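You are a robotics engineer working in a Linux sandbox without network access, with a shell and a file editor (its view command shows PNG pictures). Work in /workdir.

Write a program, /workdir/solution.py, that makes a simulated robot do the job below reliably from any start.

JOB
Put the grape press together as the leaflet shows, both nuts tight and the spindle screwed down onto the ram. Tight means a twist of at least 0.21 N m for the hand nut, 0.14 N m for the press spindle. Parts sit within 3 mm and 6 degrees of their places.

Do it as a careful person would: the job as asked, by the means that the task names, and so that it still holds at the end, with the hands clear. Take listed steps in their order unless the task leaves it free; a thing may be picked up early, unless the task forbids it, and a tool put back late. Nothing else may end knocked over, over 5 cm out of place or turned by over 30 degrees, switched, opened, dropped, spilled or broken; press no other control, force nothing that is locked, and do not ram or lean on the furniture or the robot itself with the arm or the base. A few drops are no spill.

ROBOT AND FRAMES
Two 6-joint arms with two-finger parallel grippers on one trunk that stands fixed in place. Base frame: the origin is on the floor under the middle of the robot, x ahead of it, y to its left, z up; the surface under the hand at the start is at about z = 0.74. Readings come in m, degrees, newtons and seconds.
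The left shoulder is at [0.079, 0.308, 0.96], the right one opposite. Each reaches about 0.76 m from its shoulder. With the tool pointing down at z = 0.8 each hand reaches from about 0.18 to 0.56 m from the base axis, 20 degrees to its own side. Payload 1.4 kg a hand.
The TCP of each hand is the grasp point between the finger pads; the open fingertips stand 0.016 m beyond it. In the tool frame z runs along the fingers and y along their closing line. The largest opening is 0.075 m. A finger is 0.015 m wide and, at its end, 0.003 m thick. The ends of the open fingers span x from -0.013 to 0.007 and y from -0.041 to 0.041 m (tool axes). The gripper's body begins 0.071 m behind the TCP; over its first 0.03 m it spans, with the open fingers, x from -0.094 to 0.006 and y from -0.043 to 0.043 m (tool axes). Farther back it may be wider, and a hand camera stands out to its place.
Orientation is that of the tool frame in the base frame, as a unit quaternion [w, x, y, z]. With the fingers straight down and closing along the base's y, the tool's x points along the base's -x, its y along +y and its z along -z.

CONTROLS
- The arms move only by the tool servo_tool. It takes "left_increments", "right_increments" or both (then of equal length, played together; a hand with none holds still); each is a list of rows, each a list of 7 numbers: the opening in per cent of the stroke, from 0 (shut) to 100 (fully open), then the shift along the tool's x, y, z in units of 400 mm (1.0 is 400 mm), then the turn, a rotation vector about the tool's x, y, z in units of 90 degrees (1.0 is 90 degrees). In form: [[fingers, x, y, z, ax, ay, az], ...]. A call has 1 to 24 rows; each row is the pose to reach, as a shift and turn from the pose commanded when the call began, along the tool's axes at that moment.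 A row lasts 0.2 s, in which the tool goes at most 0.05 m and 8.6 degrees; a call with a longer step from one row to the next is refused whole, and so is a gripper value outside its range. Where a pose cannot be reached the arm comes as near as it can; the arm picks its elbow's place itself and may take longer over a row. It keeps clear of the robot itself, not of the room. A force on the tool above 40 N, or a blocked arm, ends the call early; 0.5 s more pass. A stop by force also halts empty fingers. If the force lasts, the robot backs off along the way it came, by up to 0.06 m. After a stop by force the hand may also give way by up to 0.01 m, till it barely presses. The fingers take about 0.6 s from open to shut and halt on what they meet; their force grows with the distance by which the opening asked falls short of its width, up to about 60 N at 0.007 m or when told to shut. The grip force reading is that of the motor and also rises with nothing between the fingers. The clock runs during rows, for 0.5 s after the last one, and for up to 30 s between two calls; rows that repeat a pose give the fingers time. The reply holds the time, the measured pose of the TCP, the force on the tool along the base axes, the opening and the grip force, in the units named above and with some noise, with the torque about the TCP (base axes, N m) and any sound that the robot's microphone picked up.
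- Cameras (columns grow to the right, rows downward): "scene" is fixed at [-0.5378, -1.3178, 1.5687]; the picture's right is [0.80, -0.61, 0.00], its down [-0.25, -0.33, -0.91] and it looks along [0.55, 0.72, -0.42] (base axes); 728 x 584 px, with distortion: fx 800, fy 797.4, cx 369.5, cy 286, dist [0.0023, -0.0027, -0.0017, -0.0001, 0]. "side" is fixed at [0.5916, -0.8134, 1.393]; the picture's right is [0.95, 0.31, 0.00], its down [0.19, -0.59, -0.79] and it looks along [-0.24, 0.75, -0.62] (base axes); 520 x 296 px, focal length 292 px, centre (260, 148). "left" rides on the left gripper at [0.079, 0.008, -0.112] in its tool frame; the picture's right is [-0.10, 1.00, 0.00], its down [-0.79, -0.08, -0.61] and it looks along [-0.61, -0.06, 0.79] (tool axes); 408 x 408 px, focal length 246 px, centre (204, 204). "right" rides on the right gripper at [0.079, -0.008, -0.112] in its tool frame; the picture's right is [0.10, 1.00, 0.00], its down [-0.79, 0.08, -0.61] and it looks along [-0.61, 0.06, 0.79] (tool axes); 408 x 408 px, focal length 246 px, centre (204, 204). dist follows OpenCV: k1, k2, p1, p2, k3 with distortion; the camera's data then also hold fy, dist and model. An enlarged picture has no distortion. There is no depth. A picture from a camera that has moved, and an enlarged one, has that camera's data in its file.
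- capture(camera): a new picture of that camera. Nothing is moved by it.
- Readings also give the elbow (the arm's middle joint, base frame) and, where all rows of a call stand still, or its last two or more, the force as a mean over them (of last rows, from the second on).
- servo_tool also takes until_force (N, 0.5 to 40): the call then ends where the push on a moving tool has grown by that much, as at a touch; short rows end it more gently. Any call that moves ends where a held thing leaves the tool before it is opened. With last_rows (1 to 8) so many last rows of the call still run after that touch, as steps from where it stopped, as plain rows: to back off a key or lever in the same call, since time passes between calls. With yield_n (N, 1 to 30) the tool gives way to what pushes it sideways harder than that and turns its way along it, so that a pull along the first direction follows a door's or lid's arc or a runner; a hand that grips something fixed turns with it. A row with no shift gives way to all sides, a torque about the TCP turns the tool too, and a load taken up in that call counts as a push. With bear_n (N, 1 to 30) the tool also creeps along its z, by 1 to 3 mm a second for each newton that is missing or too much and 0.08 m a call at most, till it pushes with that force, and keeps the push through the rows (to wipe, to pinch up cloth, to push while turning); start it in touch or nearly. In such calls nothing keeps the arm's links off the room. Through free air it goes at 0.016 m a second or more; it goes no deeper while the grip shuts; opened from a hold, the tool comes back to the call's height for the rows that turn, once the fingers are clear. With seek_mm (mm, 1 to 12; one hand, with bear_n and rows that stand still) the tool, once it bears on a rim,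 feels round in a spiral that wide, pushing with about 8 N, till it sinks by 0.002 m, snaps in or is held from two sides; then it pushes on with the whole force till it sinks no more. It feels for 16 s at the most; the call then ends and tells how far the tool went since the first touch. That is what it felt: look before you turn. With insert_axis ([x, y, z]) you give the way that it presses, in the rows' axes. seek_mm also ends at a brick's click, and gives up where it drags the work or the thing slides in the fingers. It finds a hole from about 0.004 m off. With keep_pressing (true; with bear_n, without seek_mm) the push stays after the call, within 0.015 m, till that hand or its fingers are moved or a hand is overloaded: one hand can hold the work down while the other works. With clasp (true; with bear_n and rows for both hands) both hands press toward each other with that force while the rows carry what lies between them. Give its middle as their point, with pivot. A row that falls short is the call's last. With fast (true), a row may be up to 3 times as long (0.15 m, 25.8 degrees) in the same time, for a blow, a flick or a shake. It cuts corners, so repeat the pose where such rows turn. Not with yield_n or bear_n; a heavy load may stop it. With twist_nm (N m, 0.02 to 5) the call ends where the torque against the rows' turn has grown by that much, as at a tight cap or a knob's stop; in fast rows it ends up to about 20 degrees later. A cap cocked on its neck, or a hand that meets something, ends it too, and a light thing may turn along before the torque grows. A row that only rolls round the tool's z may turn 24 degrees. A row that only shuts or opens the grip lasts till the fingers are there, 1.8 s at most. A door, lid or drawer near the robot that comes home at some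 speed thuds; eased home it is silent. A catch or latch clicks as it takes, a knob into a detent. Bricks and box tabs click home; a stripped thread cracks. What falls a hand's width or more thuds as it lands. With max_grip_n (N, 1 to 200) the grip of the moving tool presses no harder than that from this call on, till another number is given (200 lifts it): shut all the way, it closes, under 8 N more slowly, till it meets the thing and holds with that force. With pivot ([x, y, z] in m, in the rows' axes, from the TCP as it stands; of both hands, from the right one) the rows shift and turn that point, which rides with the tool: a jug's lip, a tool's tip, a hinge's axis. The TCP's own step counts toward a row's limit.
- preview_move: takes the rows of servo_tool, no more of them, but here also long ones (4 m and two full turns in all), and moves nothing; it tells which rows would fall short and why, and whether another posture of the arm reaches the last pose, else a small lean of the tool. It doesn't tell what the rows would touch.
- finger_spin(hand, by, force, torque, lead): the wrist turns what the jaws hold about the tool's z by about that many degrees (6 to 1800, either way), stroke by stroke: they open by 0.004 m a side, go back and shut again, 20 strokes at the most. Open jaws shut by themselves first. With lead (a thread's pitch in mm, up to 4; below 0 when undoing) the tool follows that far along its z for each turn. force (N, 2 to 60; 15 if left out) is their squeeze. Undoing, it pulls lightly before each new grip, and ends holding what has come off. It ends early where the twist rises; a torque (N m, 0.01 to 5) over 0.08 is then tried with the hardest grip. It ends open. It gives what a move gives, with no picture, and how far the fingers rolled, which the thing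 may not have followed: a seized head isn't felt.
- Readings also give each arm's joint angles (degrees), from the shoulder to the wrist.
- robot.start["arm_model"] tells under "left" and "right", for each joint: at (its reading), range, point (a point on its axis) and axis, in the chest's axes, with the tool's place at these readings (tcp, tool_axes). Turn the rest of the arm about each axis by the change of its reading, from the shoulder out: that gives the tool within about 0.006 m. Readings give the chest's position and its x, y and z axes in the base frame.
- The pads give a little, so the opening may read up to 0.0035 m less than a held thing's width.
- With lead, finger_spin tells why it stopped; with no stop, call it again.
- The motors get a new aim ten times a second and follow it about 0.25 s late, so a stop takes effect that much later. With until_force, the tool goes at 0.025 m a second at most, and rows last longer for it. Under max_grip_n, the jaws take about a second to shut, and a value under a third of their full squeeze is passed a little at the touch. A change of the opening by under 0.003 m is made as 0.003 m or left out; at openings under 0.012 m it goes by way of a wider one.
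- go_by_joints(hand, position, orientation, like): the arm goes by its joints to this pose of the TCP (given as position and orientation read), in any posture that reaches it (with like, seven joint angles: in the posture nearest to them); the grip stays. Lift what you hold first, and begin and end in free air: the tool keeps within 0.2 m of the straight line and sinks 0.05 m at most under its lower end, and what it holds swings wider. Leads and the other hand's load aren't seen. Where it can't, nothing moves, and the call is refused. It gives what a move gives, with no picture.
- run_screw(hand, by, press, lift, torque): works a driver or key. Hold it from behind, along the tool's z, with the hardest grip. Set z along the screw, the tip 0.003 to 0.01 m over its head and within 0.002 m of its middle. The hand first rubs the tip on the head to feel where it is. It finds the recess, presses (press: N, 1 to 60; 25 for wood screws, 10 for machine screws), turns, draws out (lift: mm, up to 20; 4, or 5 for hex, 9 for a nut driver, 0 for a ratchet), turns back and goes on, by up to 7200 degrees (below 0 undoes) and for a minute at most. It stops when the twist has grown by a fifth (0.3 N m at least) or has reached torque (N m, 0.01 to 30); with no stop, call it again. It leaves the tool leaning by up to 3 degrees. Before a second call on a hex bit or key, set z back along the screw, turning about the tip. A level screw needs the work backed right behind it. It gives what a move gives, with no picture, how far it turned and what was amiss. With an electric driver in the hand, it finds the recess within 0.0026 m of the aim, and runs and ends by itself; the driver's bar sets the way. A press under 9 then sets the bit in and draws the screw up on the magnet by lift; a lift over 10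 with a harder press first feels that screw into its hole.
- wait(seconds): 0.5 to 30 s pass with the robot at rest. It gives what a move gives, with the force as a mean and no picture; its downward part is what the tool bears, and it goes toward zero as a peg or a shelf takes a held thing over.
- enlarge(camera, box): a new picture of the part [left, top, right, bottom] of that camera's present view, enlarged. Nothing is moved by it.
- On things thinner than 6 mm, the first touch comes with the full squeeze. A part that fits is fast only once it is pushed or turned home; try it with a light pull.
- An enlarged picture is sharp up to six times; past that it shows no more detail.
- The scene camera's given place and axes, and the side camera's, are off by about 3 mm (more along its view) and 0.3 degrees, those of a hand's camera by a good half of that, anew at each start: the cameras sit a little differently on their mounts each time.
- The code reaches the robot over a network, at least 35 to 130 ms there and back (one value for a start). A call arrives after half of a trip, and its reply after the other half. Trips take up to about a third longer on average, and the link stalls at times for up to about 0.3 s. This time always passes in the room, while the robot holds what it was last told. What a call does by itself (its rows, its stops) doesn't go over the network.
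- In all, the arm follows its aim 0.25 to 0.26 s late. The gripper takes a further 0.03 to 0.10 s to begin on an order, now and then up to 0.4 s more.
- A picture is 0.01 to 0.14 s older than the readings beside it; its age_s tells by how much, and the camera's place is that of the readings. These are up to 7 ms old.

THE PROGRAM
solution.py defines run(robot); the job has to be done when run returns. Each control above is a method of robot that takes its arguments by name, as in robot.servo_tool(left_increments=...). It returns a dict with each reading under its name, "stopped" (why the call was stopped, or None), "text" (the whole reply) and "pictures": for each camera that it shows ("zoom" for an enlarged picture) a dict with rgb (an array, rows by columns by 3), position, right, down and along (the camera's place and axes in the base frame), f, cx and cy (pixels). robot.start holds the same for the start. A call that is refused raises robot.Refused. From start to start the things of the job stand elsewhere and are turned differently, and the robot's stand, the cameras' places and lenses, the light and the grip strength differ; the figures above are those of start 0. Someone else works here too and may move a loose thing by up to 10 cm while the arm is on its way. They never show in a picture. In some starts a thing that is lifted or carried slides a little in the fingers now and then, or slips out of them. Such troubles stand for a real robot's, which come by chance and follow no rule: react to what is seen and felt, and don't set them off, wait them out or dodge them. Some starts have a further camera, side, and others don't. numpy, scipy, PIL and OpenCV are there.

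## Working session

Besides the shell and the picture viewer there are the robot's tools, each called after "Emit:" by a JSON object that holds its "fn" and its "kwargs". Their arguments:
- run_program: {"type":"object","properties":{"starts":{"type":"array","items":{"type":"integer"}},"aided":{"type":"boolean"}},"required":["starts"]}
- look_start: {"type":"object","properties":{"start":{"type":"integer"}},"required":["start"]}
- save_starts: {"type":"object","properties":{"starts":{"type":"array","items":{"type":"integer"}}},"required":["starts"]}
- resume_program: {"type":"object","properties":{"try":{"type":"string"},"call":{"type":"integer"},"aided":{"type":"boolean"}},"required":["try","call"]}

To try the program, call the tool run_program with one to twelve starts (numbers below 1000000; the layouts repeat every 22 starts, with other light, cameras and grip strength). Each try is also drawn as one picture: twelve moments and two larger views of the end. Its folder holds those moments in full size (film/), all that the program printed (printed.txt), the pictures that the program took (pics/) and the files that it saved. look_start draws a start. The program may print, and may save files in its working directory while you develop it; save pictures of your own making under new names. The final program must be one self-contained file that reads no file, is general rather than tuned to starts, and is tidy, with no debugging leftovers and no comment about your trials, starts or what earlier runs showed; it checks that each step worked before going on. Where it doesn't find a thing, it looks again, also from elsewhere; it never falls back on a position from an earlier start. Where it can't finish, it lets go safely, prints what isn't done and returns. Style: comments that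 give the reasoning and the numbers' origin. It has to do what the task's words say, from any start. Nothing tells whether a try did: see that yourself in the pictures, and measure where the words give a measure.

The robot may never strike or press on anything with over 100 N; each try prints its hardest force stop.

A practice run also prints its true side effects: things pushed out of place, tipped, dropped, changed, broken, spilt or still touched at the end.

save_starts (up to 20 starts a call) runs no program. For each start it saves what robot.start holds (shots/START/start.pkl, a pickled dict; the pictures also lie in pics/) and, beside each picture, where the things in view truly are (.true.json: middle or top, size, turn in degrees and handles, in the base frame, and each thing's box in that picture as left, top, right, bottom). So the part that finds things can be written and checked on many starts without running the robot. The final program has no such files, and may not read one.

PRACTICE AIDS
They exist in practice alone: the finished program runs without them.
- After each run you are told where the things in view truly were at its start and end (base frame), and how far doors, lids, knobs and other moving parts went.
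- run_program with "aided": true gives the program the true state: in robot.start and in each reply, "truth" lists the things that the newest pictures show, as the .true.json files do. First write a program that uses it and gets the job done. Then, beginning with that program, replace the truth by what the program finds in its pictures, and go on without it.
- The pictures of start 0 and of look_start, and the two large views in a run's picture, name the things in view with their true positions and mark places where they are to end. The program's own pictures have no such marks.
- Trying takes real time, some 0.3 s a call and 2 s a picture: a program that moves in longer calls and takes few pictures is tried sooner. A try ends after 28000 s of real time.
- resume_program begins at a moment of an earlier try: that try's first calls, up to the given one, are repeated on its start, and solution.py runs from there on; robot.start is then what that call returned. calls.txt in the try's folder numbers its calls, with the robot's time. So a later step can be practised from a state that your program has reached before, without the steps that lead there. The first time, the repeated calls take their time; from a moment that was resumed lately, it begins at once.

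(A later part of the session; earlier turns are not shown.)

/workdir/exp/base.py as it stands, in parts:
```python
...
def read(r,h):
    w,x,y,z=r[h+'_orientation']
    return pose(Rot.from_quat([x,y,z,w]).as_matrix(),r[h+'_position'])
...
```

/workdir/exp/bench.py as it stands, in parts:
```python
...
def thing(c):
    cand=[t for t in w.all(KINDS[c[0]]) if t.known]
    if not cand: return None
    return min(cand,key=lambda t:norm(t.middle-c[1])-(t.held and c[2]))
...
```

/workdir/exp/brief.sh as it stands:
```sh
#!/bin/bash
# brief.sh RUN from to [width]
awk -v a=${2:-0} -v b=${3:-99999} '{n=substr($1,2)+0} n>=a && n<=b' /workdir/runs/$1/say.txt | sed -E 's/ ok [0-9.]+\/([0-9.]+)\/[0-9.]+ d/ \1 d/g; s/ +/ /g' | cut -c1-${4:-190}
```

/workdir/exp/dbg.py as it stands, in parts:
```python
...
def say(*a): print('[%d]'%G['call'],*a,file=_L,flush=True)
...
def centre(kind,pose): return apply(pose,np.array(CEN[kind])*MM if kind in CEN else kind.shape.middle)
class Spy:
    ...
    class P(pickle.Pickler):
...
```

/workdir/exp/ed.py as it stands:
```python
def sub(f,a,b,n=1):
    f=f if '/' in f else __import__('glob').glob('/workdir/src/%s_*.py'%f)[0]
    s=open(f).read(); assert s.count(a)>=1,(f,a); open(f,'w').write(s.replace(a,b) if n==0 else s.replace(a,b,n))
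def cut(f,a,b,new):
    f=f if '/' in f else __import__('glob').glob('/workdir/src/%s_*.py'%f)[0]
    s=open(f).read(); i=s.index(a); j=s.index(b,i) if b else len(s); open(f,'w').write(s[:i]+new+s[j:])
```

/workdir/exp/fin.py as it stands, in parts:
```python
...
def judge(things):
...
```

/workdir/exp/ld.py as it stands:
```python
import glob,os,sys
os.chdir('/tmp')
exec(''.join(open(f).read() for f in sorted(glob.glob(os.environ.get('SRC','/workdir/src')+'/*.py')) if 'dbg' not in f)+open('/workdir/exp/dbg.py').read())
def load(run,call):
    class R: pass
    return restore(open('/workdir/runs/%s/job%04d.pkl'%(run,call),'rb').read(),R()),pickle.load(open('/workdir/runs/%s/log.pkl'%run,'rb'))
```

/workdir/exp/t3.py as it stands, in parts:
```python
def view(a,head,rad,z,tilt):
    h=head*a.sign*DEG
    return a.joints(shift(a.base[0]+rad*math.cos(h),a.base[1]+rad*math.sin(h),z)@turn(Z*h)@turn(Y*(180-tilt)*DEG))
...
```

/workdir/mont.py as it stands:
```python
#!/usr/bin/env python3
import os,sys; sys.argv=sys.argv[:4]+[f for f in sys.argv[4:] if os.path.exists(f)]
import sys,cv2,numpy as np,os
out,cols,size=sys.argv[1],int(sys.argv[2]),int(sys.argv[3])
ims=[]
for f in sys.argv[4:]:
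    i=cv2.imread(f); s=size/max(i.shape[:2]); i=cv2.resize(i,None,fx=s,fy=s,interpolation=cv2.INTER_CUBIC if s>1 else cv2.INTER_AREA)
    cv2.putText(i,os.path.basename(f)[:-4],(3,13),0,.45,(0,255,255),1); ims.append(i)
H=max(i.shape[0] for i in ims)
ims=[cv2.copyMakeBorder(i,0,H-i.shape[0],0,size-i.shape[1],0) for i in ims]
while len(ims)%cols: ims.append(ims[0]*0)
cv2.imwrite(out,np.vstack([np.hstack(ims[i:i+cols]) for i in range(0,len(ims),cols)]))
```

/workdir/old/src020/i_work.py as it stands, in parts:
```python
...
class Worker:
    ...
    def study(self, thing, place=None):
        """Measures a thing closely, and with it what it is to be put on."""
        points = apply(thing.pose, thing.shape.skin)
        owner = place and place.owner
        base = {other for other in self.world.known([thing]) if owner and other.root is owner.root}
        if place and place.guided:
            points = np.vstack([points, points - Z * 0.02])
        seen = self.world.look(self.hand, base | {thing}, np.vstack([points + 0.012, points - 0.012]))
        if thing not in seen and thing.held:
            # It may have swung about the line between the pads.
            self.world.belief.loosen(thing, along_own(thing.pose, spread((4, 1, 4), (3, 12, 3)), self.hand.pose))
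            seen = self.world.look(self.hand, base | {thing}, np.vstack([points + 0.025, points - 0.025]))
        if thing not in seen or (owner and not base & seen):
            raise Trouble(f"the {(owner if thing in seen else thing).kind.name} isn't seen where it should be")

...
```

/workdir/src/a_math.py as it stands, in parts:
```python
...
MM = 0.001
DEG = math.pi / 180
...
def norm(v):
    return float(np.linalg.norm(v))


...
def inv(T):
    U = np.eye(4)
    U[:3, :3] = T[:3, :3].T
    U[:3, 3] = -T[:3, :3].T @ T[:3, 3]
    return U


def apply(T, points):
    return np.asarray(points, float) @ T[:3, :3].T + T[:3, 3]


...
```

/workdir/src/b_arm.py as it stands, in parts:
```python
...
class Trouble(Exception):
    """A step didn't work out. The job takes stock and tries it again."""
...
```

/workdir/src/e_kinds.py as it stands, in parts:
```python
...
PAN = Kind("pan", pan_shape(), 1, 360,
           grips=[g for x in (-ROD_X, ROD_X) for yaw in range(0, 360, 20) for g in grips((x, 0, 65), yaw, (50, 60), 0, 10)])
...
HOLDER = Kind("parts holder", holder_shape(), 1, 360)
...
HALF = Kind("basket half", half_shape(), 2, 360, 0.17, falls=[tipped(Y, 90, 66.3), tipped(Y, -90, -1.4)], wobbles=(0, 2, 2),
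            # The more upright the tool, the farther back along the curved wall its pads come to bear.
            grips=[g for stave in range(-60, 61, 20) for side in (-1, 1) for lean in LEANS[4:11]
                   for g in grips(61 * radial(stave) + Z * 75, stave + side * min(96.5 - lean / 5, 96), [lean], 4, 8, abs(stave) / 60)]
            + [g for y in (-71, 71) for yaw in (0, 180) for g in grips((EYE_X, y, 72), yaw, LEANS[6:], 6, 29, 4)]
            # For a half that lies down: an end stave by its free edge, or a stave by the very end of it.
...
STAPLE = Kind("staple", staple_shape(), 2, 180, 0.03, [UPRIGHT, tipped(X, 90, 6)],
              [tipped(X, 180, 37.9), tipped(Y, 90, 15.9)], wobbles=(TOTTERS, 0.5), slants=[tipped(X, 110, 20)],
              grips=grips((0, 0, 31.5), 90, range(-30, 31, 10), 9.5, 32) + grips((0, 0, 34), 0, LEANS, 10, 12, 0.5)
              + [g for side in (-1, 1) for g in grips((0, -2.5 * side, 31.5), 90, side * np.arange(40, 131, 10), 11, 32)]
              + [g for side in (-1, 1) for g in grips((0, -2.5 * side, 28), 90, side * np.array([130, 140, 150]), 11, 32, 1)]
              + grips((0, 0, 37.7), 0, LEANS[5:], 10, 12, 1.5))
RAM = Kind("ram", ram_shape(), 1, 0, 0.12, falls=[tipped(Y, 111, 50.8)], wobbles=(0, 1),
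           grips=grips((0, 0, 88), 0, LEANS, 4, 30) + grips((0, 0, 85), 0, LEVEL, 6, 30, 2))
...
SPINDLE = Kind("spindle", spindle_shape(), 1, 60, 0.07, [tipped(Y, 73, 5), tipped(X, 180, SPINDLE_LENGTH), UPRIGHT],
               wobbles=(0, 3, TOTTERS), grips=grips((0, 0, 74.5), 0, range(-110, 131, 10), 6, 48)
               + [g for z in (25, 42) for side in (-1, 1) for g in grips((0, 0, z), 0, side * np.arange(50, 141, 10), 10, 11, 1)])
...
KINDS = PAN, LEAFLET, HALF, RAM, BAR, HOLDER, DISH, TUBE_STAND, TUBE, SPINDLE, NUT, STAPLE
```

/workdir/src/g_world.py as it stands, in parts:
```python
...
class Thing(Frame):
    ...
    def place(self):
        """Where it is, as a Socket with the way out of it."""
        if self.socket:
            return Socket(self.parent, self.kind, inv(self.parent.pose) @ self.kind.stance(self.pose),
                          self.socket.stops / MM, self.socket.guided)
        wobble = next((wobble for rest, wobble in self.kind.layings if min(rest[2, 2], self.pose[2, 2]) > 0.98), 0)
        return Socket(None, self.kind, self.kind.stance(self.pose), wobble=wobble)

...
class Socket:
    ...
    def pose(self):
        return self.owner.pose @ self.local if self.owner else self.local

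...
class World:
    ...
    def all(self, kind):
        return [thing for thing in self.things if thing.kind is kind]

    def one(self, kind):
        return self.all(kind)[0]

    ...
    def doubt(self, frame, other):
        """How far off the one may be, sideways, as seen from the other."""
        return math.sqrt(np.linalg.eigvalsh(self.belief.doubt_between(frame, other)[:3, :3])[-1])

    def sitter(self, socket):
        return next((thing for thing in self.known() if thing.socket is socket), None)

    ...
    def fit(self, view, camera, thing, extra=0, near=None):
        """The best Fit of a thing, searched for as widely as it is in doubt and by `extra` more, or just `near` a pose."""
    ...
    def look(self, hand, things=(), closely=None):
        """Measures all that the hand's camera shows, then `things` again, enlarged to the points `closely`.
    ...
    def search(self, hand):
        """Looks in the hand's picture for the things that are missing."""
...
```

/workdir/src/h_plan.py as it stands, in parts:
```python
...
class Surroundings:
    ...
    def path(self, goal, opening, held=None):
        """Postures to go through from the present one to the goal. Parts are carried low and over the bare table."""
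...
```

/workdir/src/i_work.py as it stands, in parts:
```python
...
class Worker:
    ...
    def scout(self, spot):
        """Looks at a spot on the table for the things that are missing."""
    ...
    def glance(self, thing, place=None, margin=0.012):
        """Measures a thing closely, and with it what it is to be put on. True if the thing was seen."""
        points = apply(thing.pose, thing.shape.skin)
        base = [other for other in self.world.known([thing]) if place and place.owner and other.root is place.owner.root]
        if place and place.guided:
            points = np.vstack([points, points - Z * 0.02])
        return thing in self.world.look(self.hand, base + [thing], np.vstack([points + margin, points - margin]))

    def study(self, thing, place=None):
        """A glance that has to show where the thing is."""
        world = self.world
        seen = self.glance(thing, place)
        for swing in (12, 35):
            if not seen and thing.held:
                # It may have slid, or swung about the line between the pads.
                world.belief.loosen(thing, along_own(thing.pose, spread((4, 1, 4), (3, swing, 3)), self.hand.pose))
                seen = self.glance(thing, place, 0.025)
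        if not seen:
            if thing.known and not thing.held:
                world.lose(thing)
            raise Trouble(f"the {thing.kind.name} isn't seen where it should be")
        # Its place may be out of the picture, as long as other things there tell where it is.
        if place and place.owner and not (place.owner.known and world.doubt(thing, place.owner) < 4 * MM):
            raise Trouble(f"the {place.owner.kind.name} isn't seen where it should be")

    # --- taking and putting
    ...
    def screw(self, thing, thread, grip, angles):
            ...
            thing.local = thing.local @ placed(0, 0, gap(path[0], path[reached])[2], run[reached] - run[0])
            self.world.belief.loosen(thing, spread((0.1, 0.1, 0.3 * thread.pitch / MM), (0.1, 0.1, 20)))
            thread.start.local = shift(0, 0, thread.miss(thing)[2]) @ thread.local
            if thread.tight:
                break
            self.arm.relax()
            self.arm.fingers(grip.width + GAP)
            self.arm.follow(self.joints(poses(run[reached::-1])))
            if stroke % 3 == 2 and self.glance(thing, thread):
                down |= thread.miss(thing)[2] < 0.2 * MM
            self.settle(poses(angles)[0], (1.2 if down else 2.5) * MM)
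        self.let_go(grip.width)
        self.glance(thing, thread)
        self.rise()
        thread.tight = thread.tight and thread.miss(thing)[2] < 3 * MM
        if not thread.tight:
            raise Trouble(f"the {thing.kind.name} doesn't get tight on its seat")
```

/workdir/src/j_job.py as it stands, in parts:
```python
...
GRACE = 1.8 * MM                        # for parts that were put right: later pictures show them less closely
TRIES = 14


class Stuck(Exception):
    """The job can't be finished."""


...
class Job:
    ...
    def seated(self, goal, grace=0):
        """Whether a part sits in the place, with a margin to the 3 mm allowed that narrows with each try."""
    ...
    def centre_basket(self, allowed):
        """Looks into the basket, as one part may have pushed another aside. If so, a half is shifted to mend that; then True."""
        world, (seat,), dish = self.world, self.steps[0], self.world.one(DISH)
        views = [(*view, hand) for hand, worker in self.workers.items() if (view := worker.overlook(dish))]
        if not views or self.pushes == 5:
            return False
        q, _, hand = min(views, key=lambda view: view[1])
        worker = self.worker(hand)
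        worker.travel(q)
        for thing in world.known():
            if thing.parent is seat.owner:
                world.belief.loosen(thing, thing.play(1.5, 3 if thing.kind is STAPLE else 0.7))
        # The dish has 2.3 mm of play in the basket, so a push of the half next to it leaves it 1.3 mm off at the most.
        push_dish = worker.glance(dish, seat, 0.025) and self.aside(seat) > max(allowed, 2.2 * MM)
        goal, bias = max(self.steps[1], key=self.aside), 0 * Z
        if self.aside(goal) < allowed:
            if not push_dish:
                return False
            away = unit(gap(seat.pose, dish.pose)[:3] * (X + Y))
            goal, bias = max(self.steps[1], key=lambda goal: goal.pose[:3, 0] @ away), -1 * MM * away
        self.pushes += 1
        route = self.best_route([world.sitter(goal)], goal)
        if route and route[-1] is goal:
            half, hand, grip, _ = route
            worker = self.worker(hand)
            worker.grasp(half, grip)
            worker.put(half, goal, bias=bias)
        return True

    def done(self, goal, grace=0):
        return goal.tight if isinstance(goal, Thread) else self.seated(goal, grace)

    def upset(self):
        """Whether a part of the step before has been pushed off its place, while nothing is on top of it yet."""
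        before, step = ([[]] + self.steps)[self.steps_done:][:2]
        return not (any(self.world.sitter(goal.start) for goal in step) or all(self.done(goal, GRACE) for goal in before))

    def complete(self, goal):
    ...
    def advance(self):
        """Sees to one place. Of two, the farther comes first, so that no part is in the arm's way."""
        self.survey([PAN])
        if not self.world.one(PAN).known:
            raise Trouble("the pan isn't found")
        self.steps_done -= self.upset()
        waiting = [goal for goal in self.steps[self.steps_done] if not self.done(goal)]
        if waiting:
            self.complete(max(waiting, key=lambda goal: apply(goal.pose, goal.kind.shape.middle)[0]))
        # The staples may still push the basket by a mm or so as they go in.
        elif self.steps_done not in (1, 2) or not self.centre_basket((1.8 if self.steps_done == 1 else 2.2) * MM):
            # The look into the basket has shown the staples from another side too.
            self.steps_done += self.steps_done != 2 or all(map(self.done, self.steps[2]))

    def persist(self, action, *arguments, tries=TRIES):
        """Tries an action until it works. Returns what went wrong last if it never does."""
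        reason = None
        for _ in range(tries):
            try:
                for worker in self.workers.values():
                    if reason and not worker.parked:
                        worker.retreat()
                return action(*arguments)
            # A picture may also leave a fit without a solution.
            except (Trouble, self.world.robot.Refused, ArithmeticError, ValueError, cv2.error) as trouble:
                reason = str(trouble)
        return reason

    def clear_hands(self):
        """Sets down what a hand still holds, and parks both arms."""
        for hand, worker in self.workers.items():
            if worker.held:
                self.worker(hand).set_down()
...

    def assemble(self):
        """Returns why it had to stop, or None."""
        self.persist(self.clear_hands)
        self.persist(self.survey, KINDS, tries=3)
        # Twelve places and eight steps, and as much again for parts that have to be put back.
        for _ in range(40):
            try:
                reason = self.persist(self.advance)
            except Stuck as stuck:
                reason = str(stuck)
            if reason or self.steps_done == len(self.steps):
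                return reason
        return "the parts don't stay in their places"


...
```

```bash
cd /workdir; export OMP_NUM_THREADS=1 OPENBLAS_NUM_THREADS=1; cat > exp/fin2.py <<'E'
# fin2.py GOALNAME RUN...: estimate at that goal vs final truth
exec(open('/workdir/exp/ld.py').read())
import re; sys.path.insert(0,'/workdir/exp'); import fin
E={}
for run in sys.argv[2:]:
    txt=open('/workdir/runs/%s/say.txt'%run).read(); m=re.search(r'\[(\d+)\] GOAL '+sys.argv[1],txt)
    call=int(m[1]); job,_=load(run,call); w=job.world; P=inv(w.one(PAN).pose)
    st,ev=pickle.load(open('/workdir/runs/%s/events.pkl'%run,'rb')); last={}
    for e in ev:
        names={}
        for t in e['truth']: names.setdefault(t['name'],[]).append(t)
        for n,ts in names.items():
            if len(ts)>=len(last.get(n,[])): last[n]=ts
    T=fin.judge([t for ts in last.values() for t in ts]); out=[]
    for kind,k,ax,nom in ((HALF,'h',0,32.4),(STAPLE,'st',1,76.5)):
        for t in w.all(kind):
            o=apply(P,centre(kind,t.pose))[:2]*1000; s=np.sign(o[ax]); o[ax]-=s*nom; key='%s%+d'%(k,s)
            d=o-T[key][:2]; E.setdefault(k,[]).append(np.r_[d*s,o*s]); out.append('%s est %4.1f %4.1f true %4.1f %4.1f'%(key,*o,*T[key][:2]))
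    print(run[4:],' | '.join(sorted(out)[2:]), 'pan tilt %.2f'%(math.acos(min(1,P[2,2]))/DEG))
for k,v in E.items(): v=np.array(v); print(k,'signed mean (err, est)',v.mean(0).round(2).tolist(),'std',v.std(0).round(2).tolist())
E
python3 exp/fin2.py ram $(ls runs | grep ^040);  python3 exp/fin2.py 'spacer tube' $(ls runs | grep ^040) | tail -2; python3 exp/fin2.py 'crossbar' $(ls runs | grep ^040) ; grep -n "EYE_\|^LEG" src/c_shapes.py
```

```text
start66 st+1 est  0.2  0.4 true -0.1 -0.3 | st-1 est -0.5  1.2 true  0.5  1.3 pan tilt 0.23
start69 st+1 est  0.6  0.6 true  1.0 -0.5 | st-1 est -0.9  0.3 true -0.0  0.5 pan tilt 0.06
start70 st+1 est  1.0 -1.2 true  1.0 -0.8 | st-1 est -0.7 -0.6 true -0.8 -0.5 pan tilt 0.17
start71 st+1 est -1.1  0.5 true -1.0 -1.3 | st-1 est  1.3 -1.4 true  1.8 -0.7 pan tilt 0.04
start72 st+1 est -1.4  0.2 true -2.2 -1.9 | st-1 est -0.1  0.6 true -0.4  0.6 pan tilt 0.15
start73 st+1 est -0.4  0.1 true -0.4 -0.0 | st-1 est  0.0  1.1 true -0.3  1.2 pan tilt 0.34
start74 st+1 est -1.1 -0.3 true  0.0 -0.5 | st-1 est -0.2 -0.4 true  1.0  0.5 pan tilt 0.06
start75 st+1 est -0.1 -0.3 true  0.4 -0.5 | st-1 est  0.1 -1.8 true -0.6 -1.5 pan tilt 0.06
start76 st+1 est -1.0 -0.2 true -1.4  0.2 | st-1 est  0.1  0.4 true  0.3  1.6 pan tilt 0.17
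start78 st+1 est -1.1  0.7 true -0.8  1.3 | st-1 est  0.2  0.9 true -0.9  3.0 pan tilt 0.42
start79 st+1 est -0.6  1.0 true -0.9  0.3 | st-1 est -0.6  0.5 true -0.1  0.9 pan tilt 0.26
start90 st+1 est -0.6 -0.7 true -0.7 -1.5 | st-1 est  1.5  0.0 true  2.1  0.1 pan tilt 0.12
h signed mean (err, est) [-0.53, -0.12, -0.41, -0.05] std [0.53, 0.66, 0.54, 0.53]
st signed mean (err, est) [0.08, 0.51, -0.24, -0.01] std [0.59, 0.72, 0.75, 0.77]
h signed mean (err, est) [-0.52, -0.19, -0.4, -0.12] std [0.5, 0.44, 0.62, 0.66]
st signed mean (err, est) [0.11, 0.55, -0.22, 0.03] std [0.61, 0.46, 0.71, 0.88]
start66 st+1 est -0.3  0.5 true -0.1 -0.3 | st-1 est -0.2  0.9 true  0.5  1.3 pan tilt 0.22
start69 st+1 est  0.7 -0.3 true  1.0 -0.5 | st-1 est  0.0  0.3 true -0.0  0.5 pan tilt 0.10
start70 st+1 est  0.4  0.2 true  1.0 -0.8 | st-1 est -1.3 -1.0 true -0.8 -0.5 pan tilt 0.15
start71 st+1 est -1.2 -1.1 true -1.0 -1.3 | st-1 est  1.2 -1.6 true  1.8 -0.7 pan tilt 0.03
start72 st+1 est -1.4 -1.7 true -2.2 -1.9 | st-1 est  0.1  0.4 true -0.4  0.6 pan tilt 0.14
start73 st+1 est -0.7  0.3 true -0.4 -0.0 | st-1 est  0.2  0.9 true -0.3  1.2 pan tilt 0.43
start74 st+1 est -0.8 -0.3 true  0.0 -0.5 | st-1 est  0.2  0.5 true  1.0  0.5 pan tilt 0.14
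start75 st+1 est  0.6  0.1 true  0.4 -0.5 | st-1 est  0.7 -1.4 true -0.6 -1.5 pan tilt 0.04
start76 st+1 est -0.8 -0.2 true -1.4  0.2 | st-1 est -1.0  1.0 true  0.3  1.6 pan tilt 0.13
start78 st+1 est -0.1  1.5 true -0.8  1.3 | st-1 est -0.4  2.6 true -0.9  3.0 pan tilt 0.38
start79 st+1 est -0.9  0.6 true -0.9  0.3 | st-1 est -0.5  0.8 true -0.1  0.9 pan tilt 0.24
start90 st+1 est -1.1 -0.8 true -0.7 -1.5 | st-1 est  0.9  0.1 true  2.1  0.1 pan tilt 0.13
h signed mean (err, est) [-0.57, -0.17, -0.45, -0.1] std [0.62, 0.4, 0.64, 0.71]
st signed mean (err, est) [0.09, 0.31, -0.23, -0.21] std [0.64, 0.3, 0.75, 0.98]
175:EYE_X, EYE_Y, EYE_TOP = 10, 76.5, 78
176:LEG, RAM_HEIGHT, TUBE_LENGTH, BAR_HEIGHT, SPINDLE_LENGTH = 22, 100, 113, 22, 82
234:    for y in (-EYE_Y, EYE_Y):
235:        s.cylinder(STEEL, EYE_X, y, 8.6, 62, EYE_TOP)
236:        s.hole(EYE_X, y, EYE_TOP, 5.7)
243:    for x in (-EYE_X, EYE_X):
316:    for x, leg in itertools.product(STAPLE_HOLES, (-EYE_X, EYE_X)):
```

```bash
cd /workdir; python3 mont.py mine/m.png 2 600 runs/040_start72/ov0469.jpg runs/040_start72/ov0470.jpg; ls exp
```

```text
an1.py
an2.py
an3.py
an4.py
base.py
bench.py
brief.sh
calls.py
confstat.py
dbg.py
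drop.py
e1.py
e2.py
e3.py
e4.py
e5.py
e6.py
ed.py
err.pkl
errs.py
est.py
exact.py
fin.py
fin2.py
fitsp.py
hd.py
heads.sh
hist.py
hue.py
ld.py
load.py
m_err.py
m_err2.py
m_fing.py
m_fr.py
m_hand.py
m_more.py
m_more2.py
m_pan.py
m_parts.py
m_sp.py
mk318.py
mkdrop.py
pic.py
res.py
rss.py
seat.py
selfan.py
selfan2.py
selfmap.py
stap.py
stap2.py
steps.py
t1.py
t2.py
t3.py
t4.py
t_5.py
t_cam.py
t_chk.py
t_det.py
t_fall.py
t_geo.py
t_leaf.py
t_plan.py
t_sp.py
t_sp2.py
t_trunk.py
t_trunk2.py
t_tug.py
t_z.py
t_z2.py
t_z3.py
t_z4.py
t_z5.py
tru.py
tw.sh
twin.py
vis0.py
x1.py
x2.py
x_keep.py
x_prop.py
x_res.py
x_screw.py
x_slid.py
x_sp.py
x_t.py
```

View /workdir/mine/m.png

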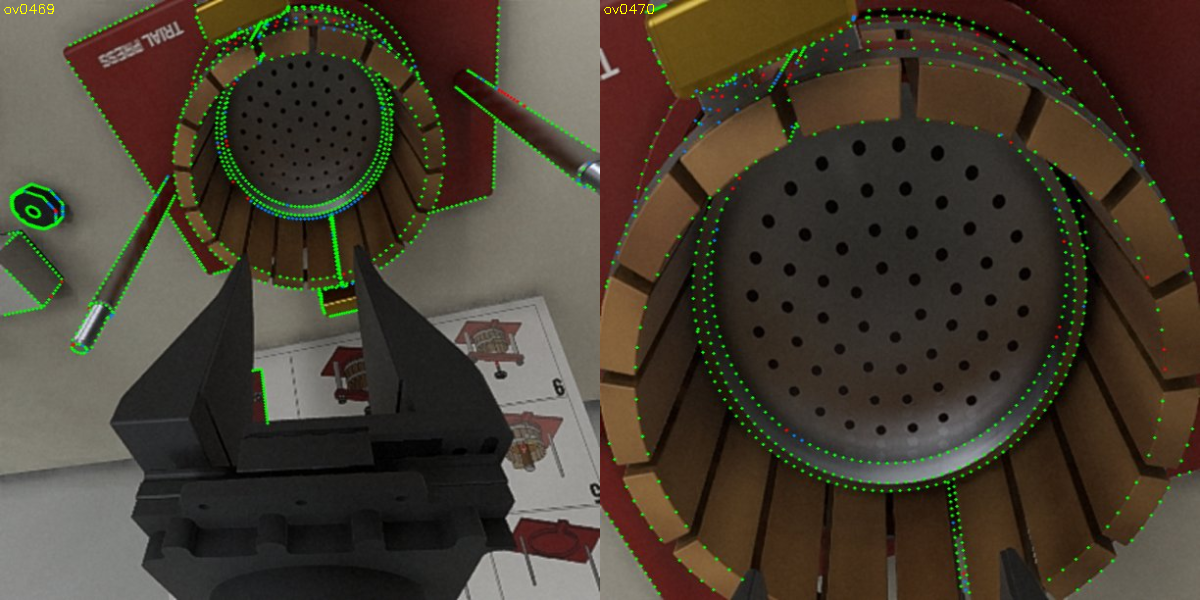

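```bash
cd /workdir; grep -l "events.pkl" exp/*.py; cat exp/est.py | head -70
```

```text
exp/bench.py
exp/dbg.py
exp/est.py
exp/exact.py
exp/fin.py
exp/fin2.py
exp/hist.py
exp/pic.py
exp/seat.py
exp/stap.py
exp/stap2.py
exp/tru.py
exec(open('/workdir/exp/ld.py').read())
import re
for run in sys.argv[1:]:
    st,ev=pickle.load(open('/workdir/runs/%s/events.pkl'%run,'rb'))
    goals=[(int(l[1:l.index(']')]),l.split('GOAL ')[1].strip()) for l in open('/workdir/runs/%s/say.txt'%run) if 'GOAL' in l]
    print(run)
    done=set()
    for c,g in goals:
        if g not in('staple','ram','spacer tube','nut') or g in done: continue
        done.add(g)
        job,_=load(run,c); pan=job.world.one(PAN); T={}
        for e in ev:
            if e['call']>c: break
            for t in e['truth']:
                k=t['name']+('+' if t['name']=='basket half' and 'press pan' in T and math.cos((t['yaw']-T['press pan']['yaw'])*DEG)>0 else '')
                T[k]=t
        R=turn(Z*T['press pan']['yaw']*DEG); P=shift(*T['press pan']['centre'])@R@shift(0,.014,0); o=''
        for goal,k in zip(job.steps[0]+job.steps[1]+job.steps[3],('strainer dish','basket half+','basket half','press ram')):
            t=job.world.sitter(goal)
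            if t:
                ref=np.array([32*MM*(t.kind is HALF),0,0]); e=apply(inv(pan.pose)@t.pose,ref)[:2]-apply(goal.local,ref)[:2]; tr_=apply(inv(P),np.array(T[k]['centre']))[:2]-apply(goal.local,ref)[:2]
                o+=' | %s %s'%(e/MM,tr_/MM)
        print('  %-6s'%g[-6:],o)
```

```bash
cd /workdir; cat exp/bench.py | head -70; cat exp/pic.py | head -30; ls runs/040_start78/pics | head -4
```

```text
# bench.py RUN [from to] : open-loop replay of the vision events of a run with the present sources
import sys,os,glob,pickle,json,time
run_name=[a for a in sys.argv[1:] if 'start' in a][0]; nums=[int(a) for a in sys.argv[1:] if a.isdigit()]; LO,HI=(nums+[0,99999][len(nums):])
D='/workdir/runs/'+run_name; O='/tmp/b_'+run_name; os.makedirs(O,exist_ok=True); os.chdir(O)
for f in glob.glob('ov*.jpg'): os.remove(f)
exec(''.join(open(f).read() for f in sorted(glob.glob('/workdir/src/*.py')))+open('/workdir/exp/dbg.py').read())
for a in sys.argv[1:]:
    if a.endswith('.py') and 'bench' not in a: exec(open('/workdir/'+a).read())
F=[f for f in sorted(glob.glob(D+'/pics/*.png'),key=lambda f:int(f.split('/')[-1].split('_')[0])) if '/000_' not in f]; st,events=pickle.load(open(D+'/events.pkl','rb'))
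class Rb:
    start=st
    def get(s,p): G['call']=p[3]; return dict(p[1],rgb=cv2.imread(F[p[0]])[...,::-1])
    def capture(s,camera):
        c=[p for p in s.pics if p[2] is None]; p=c[min(s.n,len(c)-1)]; s.n+=1; s.whole=s.get(p); return {'pictures':{camera:s.whole}}
    def enlarge(s,camera,box):
        c=[p for p in s.pics if p[2] is not None]; d=lambda p:np.abs(np.subtract(p[2],box)).max()
        if c and d(min(c,key=d))<(0.3 if s.name=='search' else 9)*(box[2]-box[0]): return {'pictures':{'zoom':s.get(min(c,key=d))}}
        p=s.whole; k=408/(box[2]-box[0]); im=cv2.resize(p['rgb'][box[1]:box[3],box[0]:box[2]],(408,408),interpolation=cv2.INTER_CUBIC)
        return {'pictures':{'zoom':dict(p,rgb=im,f=p['f']*k,cx=(p['cx']-box[0])*k,cy=(p['cy']-box[1])*k)}}
R=Rb(); job=None if os.environ.get('SNAP') else Job(R); G['inev']=1; t0=time.time(); first=0
snaps=sorted(f for f in glob.glob('/tmp/snap_%s_*.pkl'%run_name) if int(f[-8:-4])<=LO)
if snaps and LO: job=restore(open(snaps[-1],'rb').read(),R); first=int(snaps[-1][-8:-4]); G['job']=job
if os.environ.get('SNAP'): job=restore(open(D+'/job%04d.pkl'%int(os.environ['SNAP']),'rb').read(),R); G['job']=job; first=int(os.environ.get('FIRST',os.environ['SNAP']))
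for t in job.world.things: t.shape=t.kind.shape; t.__dict__.setdefault('setbacks',[]); t.__dict__.setdefault('taken',None)
job.world.trunk=trunk_shape(),job.world.trunk[1]
w=job.world
def thing(c):
    cand=[t for t in w.all(KINDS[c[0]]) if t.known]
    if not cand: return None
    return min(cand,key=lambda t:norm(t.middle-c[1])-(t.held and c[2]))
def place(c):
    if c is None: return None
    if c[0]=='table': return Socket(None,KINDS[c[1]],c[2])
    if c[0]=='rack': return w.racks[c[1]]
    g=job.steps[c[1]][c[2]]; return g.start if c[0]=='start' else g
last=None
for e in events:
    if e['call']<first or e['call']>HI: continue
    if e['name']=='study' and not e['thing'][2] and last!='study' and last!='release' and not LO: snapshot(job,'/tmp/snap_%s_%04d.pkl'%(run_name,e['call']))
    last=e['name']
    if e['name']=='look' and not LO: snapshot(job,'/tmp/snap_%s_%04d.pkl'%(run_name,e['call']))
    if e['name']=='search' and all(t.known for t in w.things): continue
    for h,(q,read,o) in zip(w.hands,e['arms']): h.arm.q,h.arm.read,h.arm.opening=q,read,o
    R.pics,R.n,R.name=e['pics'],0,e['name']; G['call']=e['call']; G['truth']=e['truth']; hand=w.hands[e.get('side')=='right']
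    t=thing(e['thing']) if 'thing' in e else 1
    if t is None: say('no thing',e['name'],KINDS[e['thing'][0]].name); continue
    try:
        if e['name']=='look': w.look(hand)
        elif e['name']=='search': w.search(hand); say('search: missing',[t.kind.name for t in w.things if not t.known])
        elif e['name']=='study': job.workers[hand].study(t,place(e['place']))
        elif e['name']=='glance': job.workers[hand].glance(t,place(e['place']))
        elif e['name']=='bed': w.bed(t,place(e['place']))
        elif e['name']=='grasp': say('PICK',t.kind.name); w.grasp(hand,t,Grip(e['grip'],0))
        elif e['name']=='release': say('RELEASE',t.kind.name); w.release(t,place(e['place']))
    except Trouble: pass
flush_pic(); print('%.0f s'%(time.time()-t0))
# pic.py RUN call... : the files of the pictures taken at or just before these calls
import sys,pickle,glob
D='/workdir/runs/'+sys.argv[1]; st,ev=pickle.load(open(D+'/events.pkl','rb'))
F=[f for f in sorted(glob.glob(D+'/pics/*.png'),key=lambda f:int(f.split('/')[-1].split('_')[0])) if '/000_' not in f]
P=[p for e in ev for p in e['pics']]
for c in map(int,sys.argv[2:]): print(F[max((p for p in P if p[3]<=c),key=lambda p:p[3])[0]])
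000_left.json
000_left.png
000_right.json
000_right.png
```

```bash
cd /workdir; export OMP_NUM_THREADS=1 OPENBLAS_NUM_THREADS=1; cat > exp/x_take.py <<'E'
_take0=World.take
def _take(s,fit,frame,camera):
    pan=s.one(PAN); d0=s.doubt(camera,pan); p0=(inv(camera.pose)@pan.pose)[:3,3]; r=_take0(s,fit,frame,camera)
    print(G['call'],getattr(getattr(frame,'kind',0),'name','fingers'),r,'sh %.2f su %.2f co %.2f en %.2f px %d dist %.2f'%(fit.share,fit.support,fit.colour,fit.ends,fit.pixels,norm(fit.pose[:3,3])),'doubt %.1f>%.1f'%(d0/MM,s.doubt(camera,pan)/MM),((inv(camera.pose)@pan.pose)[:3,3]-p0)/MM); return r
World.take=_take
E
SNAP=312 FIRST=313 python3 exp/bench.py 040_start78 313 333 exp/x_take.py
```

```text
317 fingers True sh 1.00 su 0.92 co 0.98 en 0.90 px 323 dist 0.14 doubt 9.3>9.2 [-1.6  2.7  1.7]
317 ram True sh 0.85 su 0.94 co 1.00 en 0.92 px 766 dist 0.22 doubt 9.2>2.3 [ 3.  -8.4 -4.4]
317 parts holder True sh 0.36 su 0.98 co 0.95 en 0.95 px 362 dist 0.34 doubt 2.3>1.6 [ 0.7  2.5 26.1]
317 spindle True sh 0.76 su 0.86 co 0.97 en 0.81 px 177 dist 0.44 doubt 1.6>1.5 [ 0.1 -0.4  0.9]
318 ram True sh 0.86 su 0.96 co 0.99 en 0.96 px 1648 dist 0.22 doubt 1.5>1.3 [-0.   0.6 -0.3]
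321 fingers True sh 1.00 su 0.91 co 0.97 en 0.88 px 319 dist 0.14 doubt 1.4>1.4 [-0.  0. -0.]
321 ram True sh 0.93 su 0.93 co 1.00 en 0.90 px 879 dist 0.22 doubt 1.4>1.3 [0.5 1.6 0.4]
321 parts holder True sh 0.35 su 0.96 co 0.96 en 0.92 px 355 dist 0.33 doubt 1.3>1.3 [ 0.2 -0.4 -0.1]
321 spindle True sh 0.70 su 0.82 co 0.96 en 0.76 px 161 dist 0.43 doubt 1.3>1.3 [ 0.  -0.3 -0.5]
322 ram True sh 0.93 su 0.92 co 0.99 en 0.91 px 1736 dist 0.22 doubt 1.3>1.2 [-0.   0.1 -0. ]
327 ram True sh 0.80 su 0.90 co 0.99 en 0.86 px 910 dist 0.18 doubt 1.4>1.3 [0.  0.2 0.1]
327 parts holder True sh 0.29 su 0.98 co 0.95 en 0.94 px 319 dist 0.32 doubt 1.3>1.3 [-0.3  1.4  1.7]
327 spindle True sh 0.54 su 0.78 co 0.97 en 0.75 px 132 dist 0.42 doubt 1.3>1.2 [-0.1  0.1  0.6]
328 ram True sh 0.81 su 0.87 co 1.00 en 0.81 px 1551 dist 0.19 doubt 1.2>1.2 [0.  0.2 0. ]
331 ram True sh 0.82 su 0.92 co 1.00 en 0.91 px 922 dist 0.18 doubt 3.0>3.0 [-0.   0.1  0. ]
331 spacer tube True sh 1.00 su 0.79 co 0.97 en 0.37 px 148 dist 0.61 doubt 3.0>2.6 [-1.1  3.4  1.3]
331 spacer tube True sh 1.00 su 0.80 co 0.97 en 0.41 px 165 dist 0.60 doubt 2.6>2.5 [ 0.5  0.5 -0.3]
332 ram True sh 0.82 su 0.89 co 1.00 en 0.87 px 1542 dist 0.18 doubt 2.5>2.5 [-0.  0. -0.]
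2 s
```

```bash
cd /workdir; python3 - <<'E'
import pickle
st,ev=pickle.load(open('runs/040_start78/events.pkl','rb')); last={}
for e in ev:
    if e['call']>330: break
    for t in e['truth']:
        if t['name'] in('press ram','press parts holder','press spindle'):
            v=(t['centre'],t['yaw'])
            if last.get(t['name'])!=v: print(e['call'],t['name'],v); last[t['name']]=v
E
export OMP_NUM_THREADS=1; python3 - <<'E'
exec(open('/workdir/exp/ld.py').read())
for c in (57,312,338,404,953):
    job,L=load('040_start78',c); w=job.world
    for h in w.hands[1:]: print(c,h.arm.side,np.round(h.offset/DEG,1),np.round(np.sqrt(np.diag(w.belief.doubt)[h.terms][:6])/DEG,2).tolist(), [np.round(w.one(k).middle/MM) for k in (RAM,HOLDER,SPINDLE,PAN)])
E
```

```text
4 press ram ([0.371, -0.342, 0.79], 178.0)
4 press spindle ([0.553, -0.106, 0.757], 112.0)
4 press parts holder ([0.445, -0.12, 0.76], -90.0)
326 press ram ([0.367, -0.341, 0.814], 178.0)
330 press ram ([0.401, 0.156, 0.878], -100.0)
57 right [0. 0. 0. 0. 0. 0.] [1.2, 1.2, 1.2, 1.2, 1.2, 1.2] [array([ 364., -345.,  790.]), array([ 440., -122.,  762.]), array([ 549., -110.,  754.]), array([407., 130., 826.])]
312 right [0. 0. 0. 0. 0. 0.] [1.2, 1.2, 1.2, 1.2, 1.2, 1.2] [array([ 366., -344.,  790.]), array([ 441., -121.,  761.]), array([ 550., -109.,  754.]), array([409., 131., 827.])]
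338 right [-0.9 -3.7  2.4 -1.7 -2.  -3.2] [0.33, 0.43, 0.39, 0.48, 0.44, 0.39] [array([407., 139., 904.]), array([ 443., -120.,  761.]), array([ 551., -106.,  755.]), array([409., 133., 827.])]
404 right [ 1.2 -1.9  1.3 -2.9 -0.5 -2. ] [0.21, 0.31, 0.3, 0.38, 0.32, 0.29] [array([409., 150., 806.]), array([ 447., -117.,  761.]), array([ 556., -103.,  756.]), array([411., 135., 827.])]
953 right [ 1.  -1.9  1.9 -4.6 -1.5 -2.1] [0.16, 0.26, 0.25, 0.23, 0.2, 0.26] [array([410., 152., 806.]), array([ 450., -116.,  761.]), array([557., -99., 756.]), array([411., 136., 827.])]
```

```bash
cd /workdir; export OMP_NUM_THREADS=1 OPENBLAS_NUM_THREADS=1; grep -n "glance" src/*.py exp/dbg.py | cut -c1-170; python3 - <<'E'
exec(open('exp/ed.py').read())
sub('i','''        """Measures a thing closely, and with it what it is to be put on. True if the thing was seen."""''',
'''        """Measures a thing closely, and with it what it is to be put on. Returns the things that were seen."""''')
sub('i','''        return thing in self.world.look(self.hand, base''','''        return self.world.look(self.hand, base''')
sub('i','''            if not seen and thing.held:''','''            if thing not in seen and thing.held:''')
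sub('i','''        if not seen:
            if thing.known''','''        if thing not in seen:
            if thing.known''')
sub('i','''        if place and place.owner and not (place.owner.known and world.doubt(thing, place.owner) < 4 * MM):
            raise Trouble(f"the {place.owner.kind.name} isn't seen where it should be")
''','''        if place and place.owner:
            told = any(other.root is place.owner.root for other in seen - {thing})
            if not place.owner.known or world.doubt(thing, place.owner) > (4 if told else 2) * MM:
                raise Trouble(f"the {place.owner.kind.name} isn't seen where it should be")
''')
sub('i','''            if stroke % 3 == 2 and self.glance(thing, thread):''','''            if stroke % 3 == 2 and thing in self.glance(thing, thread):''')
sub('j','''        # The dish has 2.3 mm of play''','''        for goal in self.steps[2]:
            if staple := world.sitter(goal):
                worker.glance(staple, goal)
        # The dish has 2.3 mm of play''')
sub('j','''push_dish = worker.glance(dish, seat, 0.025) and self''','''push_dish = dish in worker.glance(dish, seat, 0.025) and self''')
sub('j','''        q, _, hand = min(views, key=lambda view: view[1])
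        worker = self.worker(hand)
''','''        q, _, hand = min(views, key=lambda view: view[1])
        if any(thing.held for thing in world.things):
            self.clear_hands()
        worker = self.worker(hand)
''')
cut('j','''        if waiting:
            self.complete(''','''    def persist(''','''        if waiting:
            self.complete(max(waiting, key=lambda goal: apply(goal.pose, goal.kind.shape.middle)[0]))
        elif self.steps_done not in BASKET_CHECKS:
            self.steps_done += 1
        elif not self.centre_basket(allowed := BASKET_CHECKS[self.steps_done] * MM):
            # The look into the basket has shown the staples from another side too.
            shifted = self.steps_done >= STAPLE_STEP and not all(self.seated(goal, allowed - 2.2 * MM) for goal in self.steps[STAPLE_STEP])
            self.steps_done = STAPLE_STEP if shifted else self.steps_done + 1

    def calibrate(self):
        """Each hand looks at the pan from a safe height, so that its arm's errors are known before it works there."""
        pan = self.world.one(PAN)
        for hand in self.world.hands:
            if pan.known:
                self.worker(hand).scout(pan.middle)

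''')
sub('j','''        self.persist(self.survey, KINDS, tries=3)
''','''        self.persist(self.survey, KINDS, tries=3)
        self.persist(self.calibrate, tries=3)
''')
sub('j','''TRIES = 14
''','''TRIES = 14
HALF_STEP, STAPLE_STEP, RAM_STEP = 1, 2, 3
# How many mm the basket may be off after these steps. The staples push it by a mm or so as they go in;
# once the ram is in, it is only shifted if it would otherwise be out of its place.
BASKET_CHECKS = {HALF_STEP: 1.8, STAPLE_STEP: 2.2, RAM_STEP: 2.9}
''')
E
sed -i 's/self\.steps\[1\]/self.steps[HALF_STEP]/g; s/self\.steps\[2\]/self.steps[STAPLE_STEP]/g' src/j_job.py; grep -n "_STEP" src/j_job.py | cut -c1-170
```

```text
src/i_work.py:162:    def glance(self, thing, place=None, margin=0.012):
src/i_work.py:171:        """A glance that has to show where the thing is."""
src/i_work.py:173:        seen = self.glance(thing, place)
src/i_work.py:178:                seen = self.glance(thing, place, 0.025)
src/i_work.py:211:        (self.study if self.world.in_sight(self.hand, self.hand.pose, thing) else self.glance)(thing)
src/i_work.py:242:        self.glance(thing)
src/i_work.py:415:            if stroke % 3 == 2 and self.glance(thing, thread):
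src/i_work.py:419:        self.glance(thing, thread)
src/j_job.py:249:        push_dish = worker.glance(dish, seat, 0.025) and self.aside(seat) > max(allowed, 2.2 * MM)
exp/dbg.py:63:_study=Worker.glance
exp/dbg.py:75:Worker.glance=study
exp/dbg.py:149:event(Worker,'glance',lambda s,t,p=None,m=0:dict(side=s.arm.side,thing=_th(t),place=_code(p)))
12:HALF_STEP, STAPLE_STEP, RAM_STEP = 1, 2, 3
15:BASKET_CHECKS = {HALF_STEP: 1.8, STAPLE_STEP: 2.2, RAM_STEP: 2.9}
254:        for goal in self.steps[STAPLE_STEP]:
259:        goal, bias = max(self.steps[HALF_STEP], key=self.aside), 0 * Z
264:            goal, bias = max(self.steps[HALF_STEP], key=lambda goal: goal.pose[:3, 0] @ away), -1 * MM * away
308:            shifted = self.steps_done >= STAPLE_STEP and not all(self.seated(goal, allowed - 2.2 * MM) for goal in self.steps[STAPLE_STEP])
309:            self.steps_done = STAPLE_STEP if shifted else self.steps_done + 1
```

```bash
cd /workdir; export OMP_NUM_THREADS=1 OPENBLAS_NUM_THREADS=1; python3 - <<'E'
exec(open('exp/ed.py').read())
sub('j','''        self.steps_done -= self.upset()
        waiting = [goal for goal in self.steps[self.steps_done] if not self.done(goal)]
        if waiting:
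            self.complete(max(waiting, key=lambda goal: apply(goal.pose, goal.kind.shape.middle)[0]))
''','''        self.steps_done -= self.upset()
        waiting = [goal for goal in self.steps[self.steps_done] if not self.done(goal)]
        if waiting:
            goal = max(waiting, key=lambda goal: apply(goal.pose, goal.kind.shape.middle)[0])
            attempts = self.attempts[goal]
            try:
                self.complete(goal)
            except Trouble:
                # A ram that didn't go in may have knocked the basket, which is then checked again.
                self.steps_done -= goal.kind is RAM and self.attempts[goal] > attempts
                raise
''')
E
sed -n 236,325p src/j_job.py; grep -n "something holds" runs/040_start*/say.txt | cut -c1-90; exp/brief.sh 040_start79 640 712 170 | grep -v "SURVEY"
```

```text
                break
            self.pan_spots.append(pan.pose[:3, 3])
            self.worker(tug[0]).tug(pan, *tug[1:])

    def centre_basket(self, allowed):
        """Looks into the basket, as one part may have pushed another aside. If so, a half is shifted to mend that; then True."""
        world, (seat,), dish = self.world, self.steps[0], self.world.one(DISH)
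        views = [(*view, hand) for hand, worker in self.workers.items() if (view := worker.overlook(dish))]
        if not views or self.pushes == 5:
            return False
        q, _, hand = min(views, key=lambda view: view[1])
        if any(thing.held for thing in world.things):
            self.clear_hands()
        worker = self.worker(hand)
        worker.travel(q)
        for thing in world.known():
            if thing.parent is seat.owner:
                world.belief.loosen(thing, thing.play(1.5, 3 if thing.kind is STAPLE else 0.7))
        for goal in self.steps[STAPLE_STEP]:
            if staple := world.sitter(goal):
                worker.glance(staple, goal)
        # The dish has 2.3 mm of play in the basket, so a push of the half next to it leaves it 1.3 mm off at the most.
        push_dish = dish in worker.glance(dish, seat, 0.025) and self.aside(seat) > max(allowed, 2.2 * MM)
        goal, bias = max(self.steps[HALF_STEP], key=self.aside), 0 * Z
        if self.aside(goal) < allowed:
            if not push_dish:
                return False
            away = unit(gap(seat.pose, dish.pose)[:3] * (X + Y))
            goal, bias = max(self.steps[HALF_STEP], key=lambda goal: goal.pose[:3, 0] @ away), -1 * MM * away
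        self.pushes += 1
        route = self.best_route([world.sitter(goal)], goal)
        if route and route[-1] is goal:
            half, hand, grip, _ = route
            worker = self.worker(hand)
            worker.grasp(half, grip)
            worker.put(half, goal, bias=bias)
        return True

    def done(self, goal, grace=0):
        return goal.tight if isinstance(goal, Thread) else self.seated(goal, grace)

    def upset(self):
        """Whether a part of the step before has been pushed off its place, while nothing is on top of it yet."""
        before, step = ([[]] + self.steps)[self.steps_done:][:2]
        return not (any(self.world.sitter(goal.start) for goal in step) or all(self.done(goal, GRACE) for goal in before))

    def complete(self, goal):
        if not any(worker.held for worker in self.workers.values()):
            # Whatever has got lost could be in the arms' way.
            strays, self.world.strays = self.world.strays, []
            self.survey([goal.kind, *strays])
            if goal.kind is DISH:
                self.place_pan()
        self.fill(goal.start)
        if isinstance(goal, Thread):
            thing = self.world.sitter(goal.start)
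            hand, grip, angles = self.planner.strokes(thing, goal)
            self.worker(hand).screw(thing, goal, grip, angles)

    def advance(self):
        """Sees to one place. Of two, the farther comes first, so that no part is in the arm's way."""
        self.survey([PAN])
        if not self.world.one(PAN).known:
            raise Trouble("the pan isn't found")
        self.steps_done -= self.upset()
        waiting = [goal for goal in self.steps[self.steps_done] if not self.done(goal)]
        if waiting:
            goal = max(waiting, key=lambda goal: apply(goal.pose, goal.kind.shape.middle)[0])
            attempts = self.attempts[goal]
            try:
                self.complete(goal)
            except Trouble:
                # A ram that didn't go in may have knocked the basket, which is then checked again.
                self.steps_done -= goal.kind is RAM and self.attempts[goal] > attempts
                raise
        elif self.steps_done not in BASKET_CHECKS:
            self.steps_done += 1
        elif not self.centre_basket(allowed := BASKET_CHECKS[self.steps_done] * MM):
            # The look into the basket has shown the staples from another side too.
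            shifted = self.steps_done >= STAPLE_STEP and not all(self.seated(goal, allowed - 2.2 * MM) for goal in self.steps[STAPLE_STEP])
            self.steps_done = STAPLE_STEP if shifted else self.steps_done + 1

    def calibrate(self):
        """Each hand looks at the pan from a safe height, so that its arm's errors are known before it works there."""
        pan = self.world.one(PAN)
        for hand in self.world.hands:
            if pan.known:
                self.worker(hand).scout(pan.middle)

    def persist(self, action, *arguments, tries=TRIES):
runs/040_start78/say.txt:190:[335] TROUBLE something holds the right arm up
runs/040_start79/say.txt:349:[659] TROUBLE something holds the right arm up
runs/040_start79/say.txt:370:[703] TROUBLE something holds the right arm up
runs/040_start79/say.txt:502:[1013] TROUBLE something holds the right arm up
runs/040_start90/say.txt:195:[322] TROUBLE something holds the right arm up
runs/040_start90/say.txt:230:[394] TROUBLE something holds the right arm up
[643] settle (2.3 1.6 2.2|0.4 -0.3 0.2) 1 (-1.0 0.2 -1.4|0.0 0.5 0.2)
[645] twist 10 False [4. 0. 2.] (-3.4 -4.0 -1.0|-1.6 1.2 0.4)
[650] settle (3.2 0.7 5.3|0.1 -0.9 -0.4) 2 (-0.7 -0.4 -0.8|-0.0 0.1 -0.2)
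[652] twist 10 False [-6. -2. 6.] (-3.5 -3.8 -4.5|-1.2 0.9 0.7)
[657] study pan 0.94 d0.8, nut 0.86 d0.6, z:pan no 0.00/0.00/0.00 d0.0, z:nut GONE 1.00/0.39/0.83 d0.0 miss(-1.1 0.0 4.2|0.1 0.1 -0.0) err[-1.2 -1. -0.9] t0
[659] TROUBLE something holds the right arm up
[661] GOAL nut
[661] SCREW right nut lean 50 [ 90. -15.] t=953
[663] travel 2 (-0.3 -0.0 0.4|0.2 0.2 0.3)
[665] study nut 0.94 d1.9, z:nut 0.85 d0.3 tilt0
[667] settle (-1.0 -1.3 -1.7|-0.0 0.4 0.2) 1 (-0.5 0.3 -0.4|-0.1 0.1 -0.1)
[669] study nut 0.95 d0.1, z:nut 0.84 d0.2 tilt0
[669] settle (-1.4 -0.2 -1.9|-0.3 0.3 -0.0) 0 (-1.4 -0.2 -1.9|-0.3 0.3 -0.0)
[670] settle (0.3 0.0 -0.5|0.1 -0.0 0.2) 0 (0.3 0.0 -0.5|0.1 -0.0 0.2)
[672] twist 10 False [15. -4. 5.] (-5.3 -1.0 -5.5|-0.5 1.4 0.1)
[676] settle (3.4 -0.5 -0.3|-0.4 -0.3 -0.3) 1 (0.1 -0.3 -0.7|0.1 0.1 0.2)
[678] twist 10 False [ 8. -2. 0.] (-2.1 -1.7 -2.5|-0.5 0.9 0.4)
[682] settle (2.3 -0.9 -2.7|-0.2 -0.4 -0.2) 1 (0.3 -0.8 2.0|-0.1 -0.1 -0.4)
[684] twist 10 False [ 6. -4. 6.] (-0.6 -1.9 -5.5|-0.1 0.5 0.2)
[689] study pan no 0.04/0.78/0.92 d0.0, nut 0.92 d0.7, z:pan no 0.01/0.35/0.72 d0.0, z:nut GONE 0.94/0.52/0.93 d0.0 miss(-0.5 0.7 3.5|0.1 -0.1 0.0) err[-0.9 -0.9 -0.6] t0
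[690] settle (2.2 -1.2 -1.0|-0.4 -0.3 0.0) 1 (0.5 -0.5 4.4|0.2 -0.1 -0.1)
[692] twist 10 False [-6. -1. 7.] (-3.0 -2.8 -7.3|-0.6 1.5 0.7)
[695] settle (0.9 1.5 -0.7|0.5 -0.2 0.1) 0 (0.9 1.5 -0.7|0.5 -0.2 0.1)
[697] twist 10 False [5. 3. 0.] (-3.6 -3.3 2.0|-0.6 0.9 0.6)
[703] TROUBLE something holds the right arm up
[706] GOAL nut
[706] SCREW right nut lean 50 [ 90. -15.] t=1039
[707] travel 1 (3.1 1.0 0.2|0.2 -0.7 -0.3)
[709] study nut 0.92 d0.6, z:nut 0.86 d0.2 tilt0
[710] settle (-0.2 -0.0 -0.4|0.1 0.2 0.0) 0 (-0.2 -0.0 -0.4|0.1 0.2 0.0)
[712] study nut 0.90 d0.1, z:nut 0.82 d0.1 tilt0
[712] settle (-0.4 -0.3 -1.2|0.0 0.3 0.1) 0 (-0.4 -0.3 -1.2|0.0 0.3 0.1)
```

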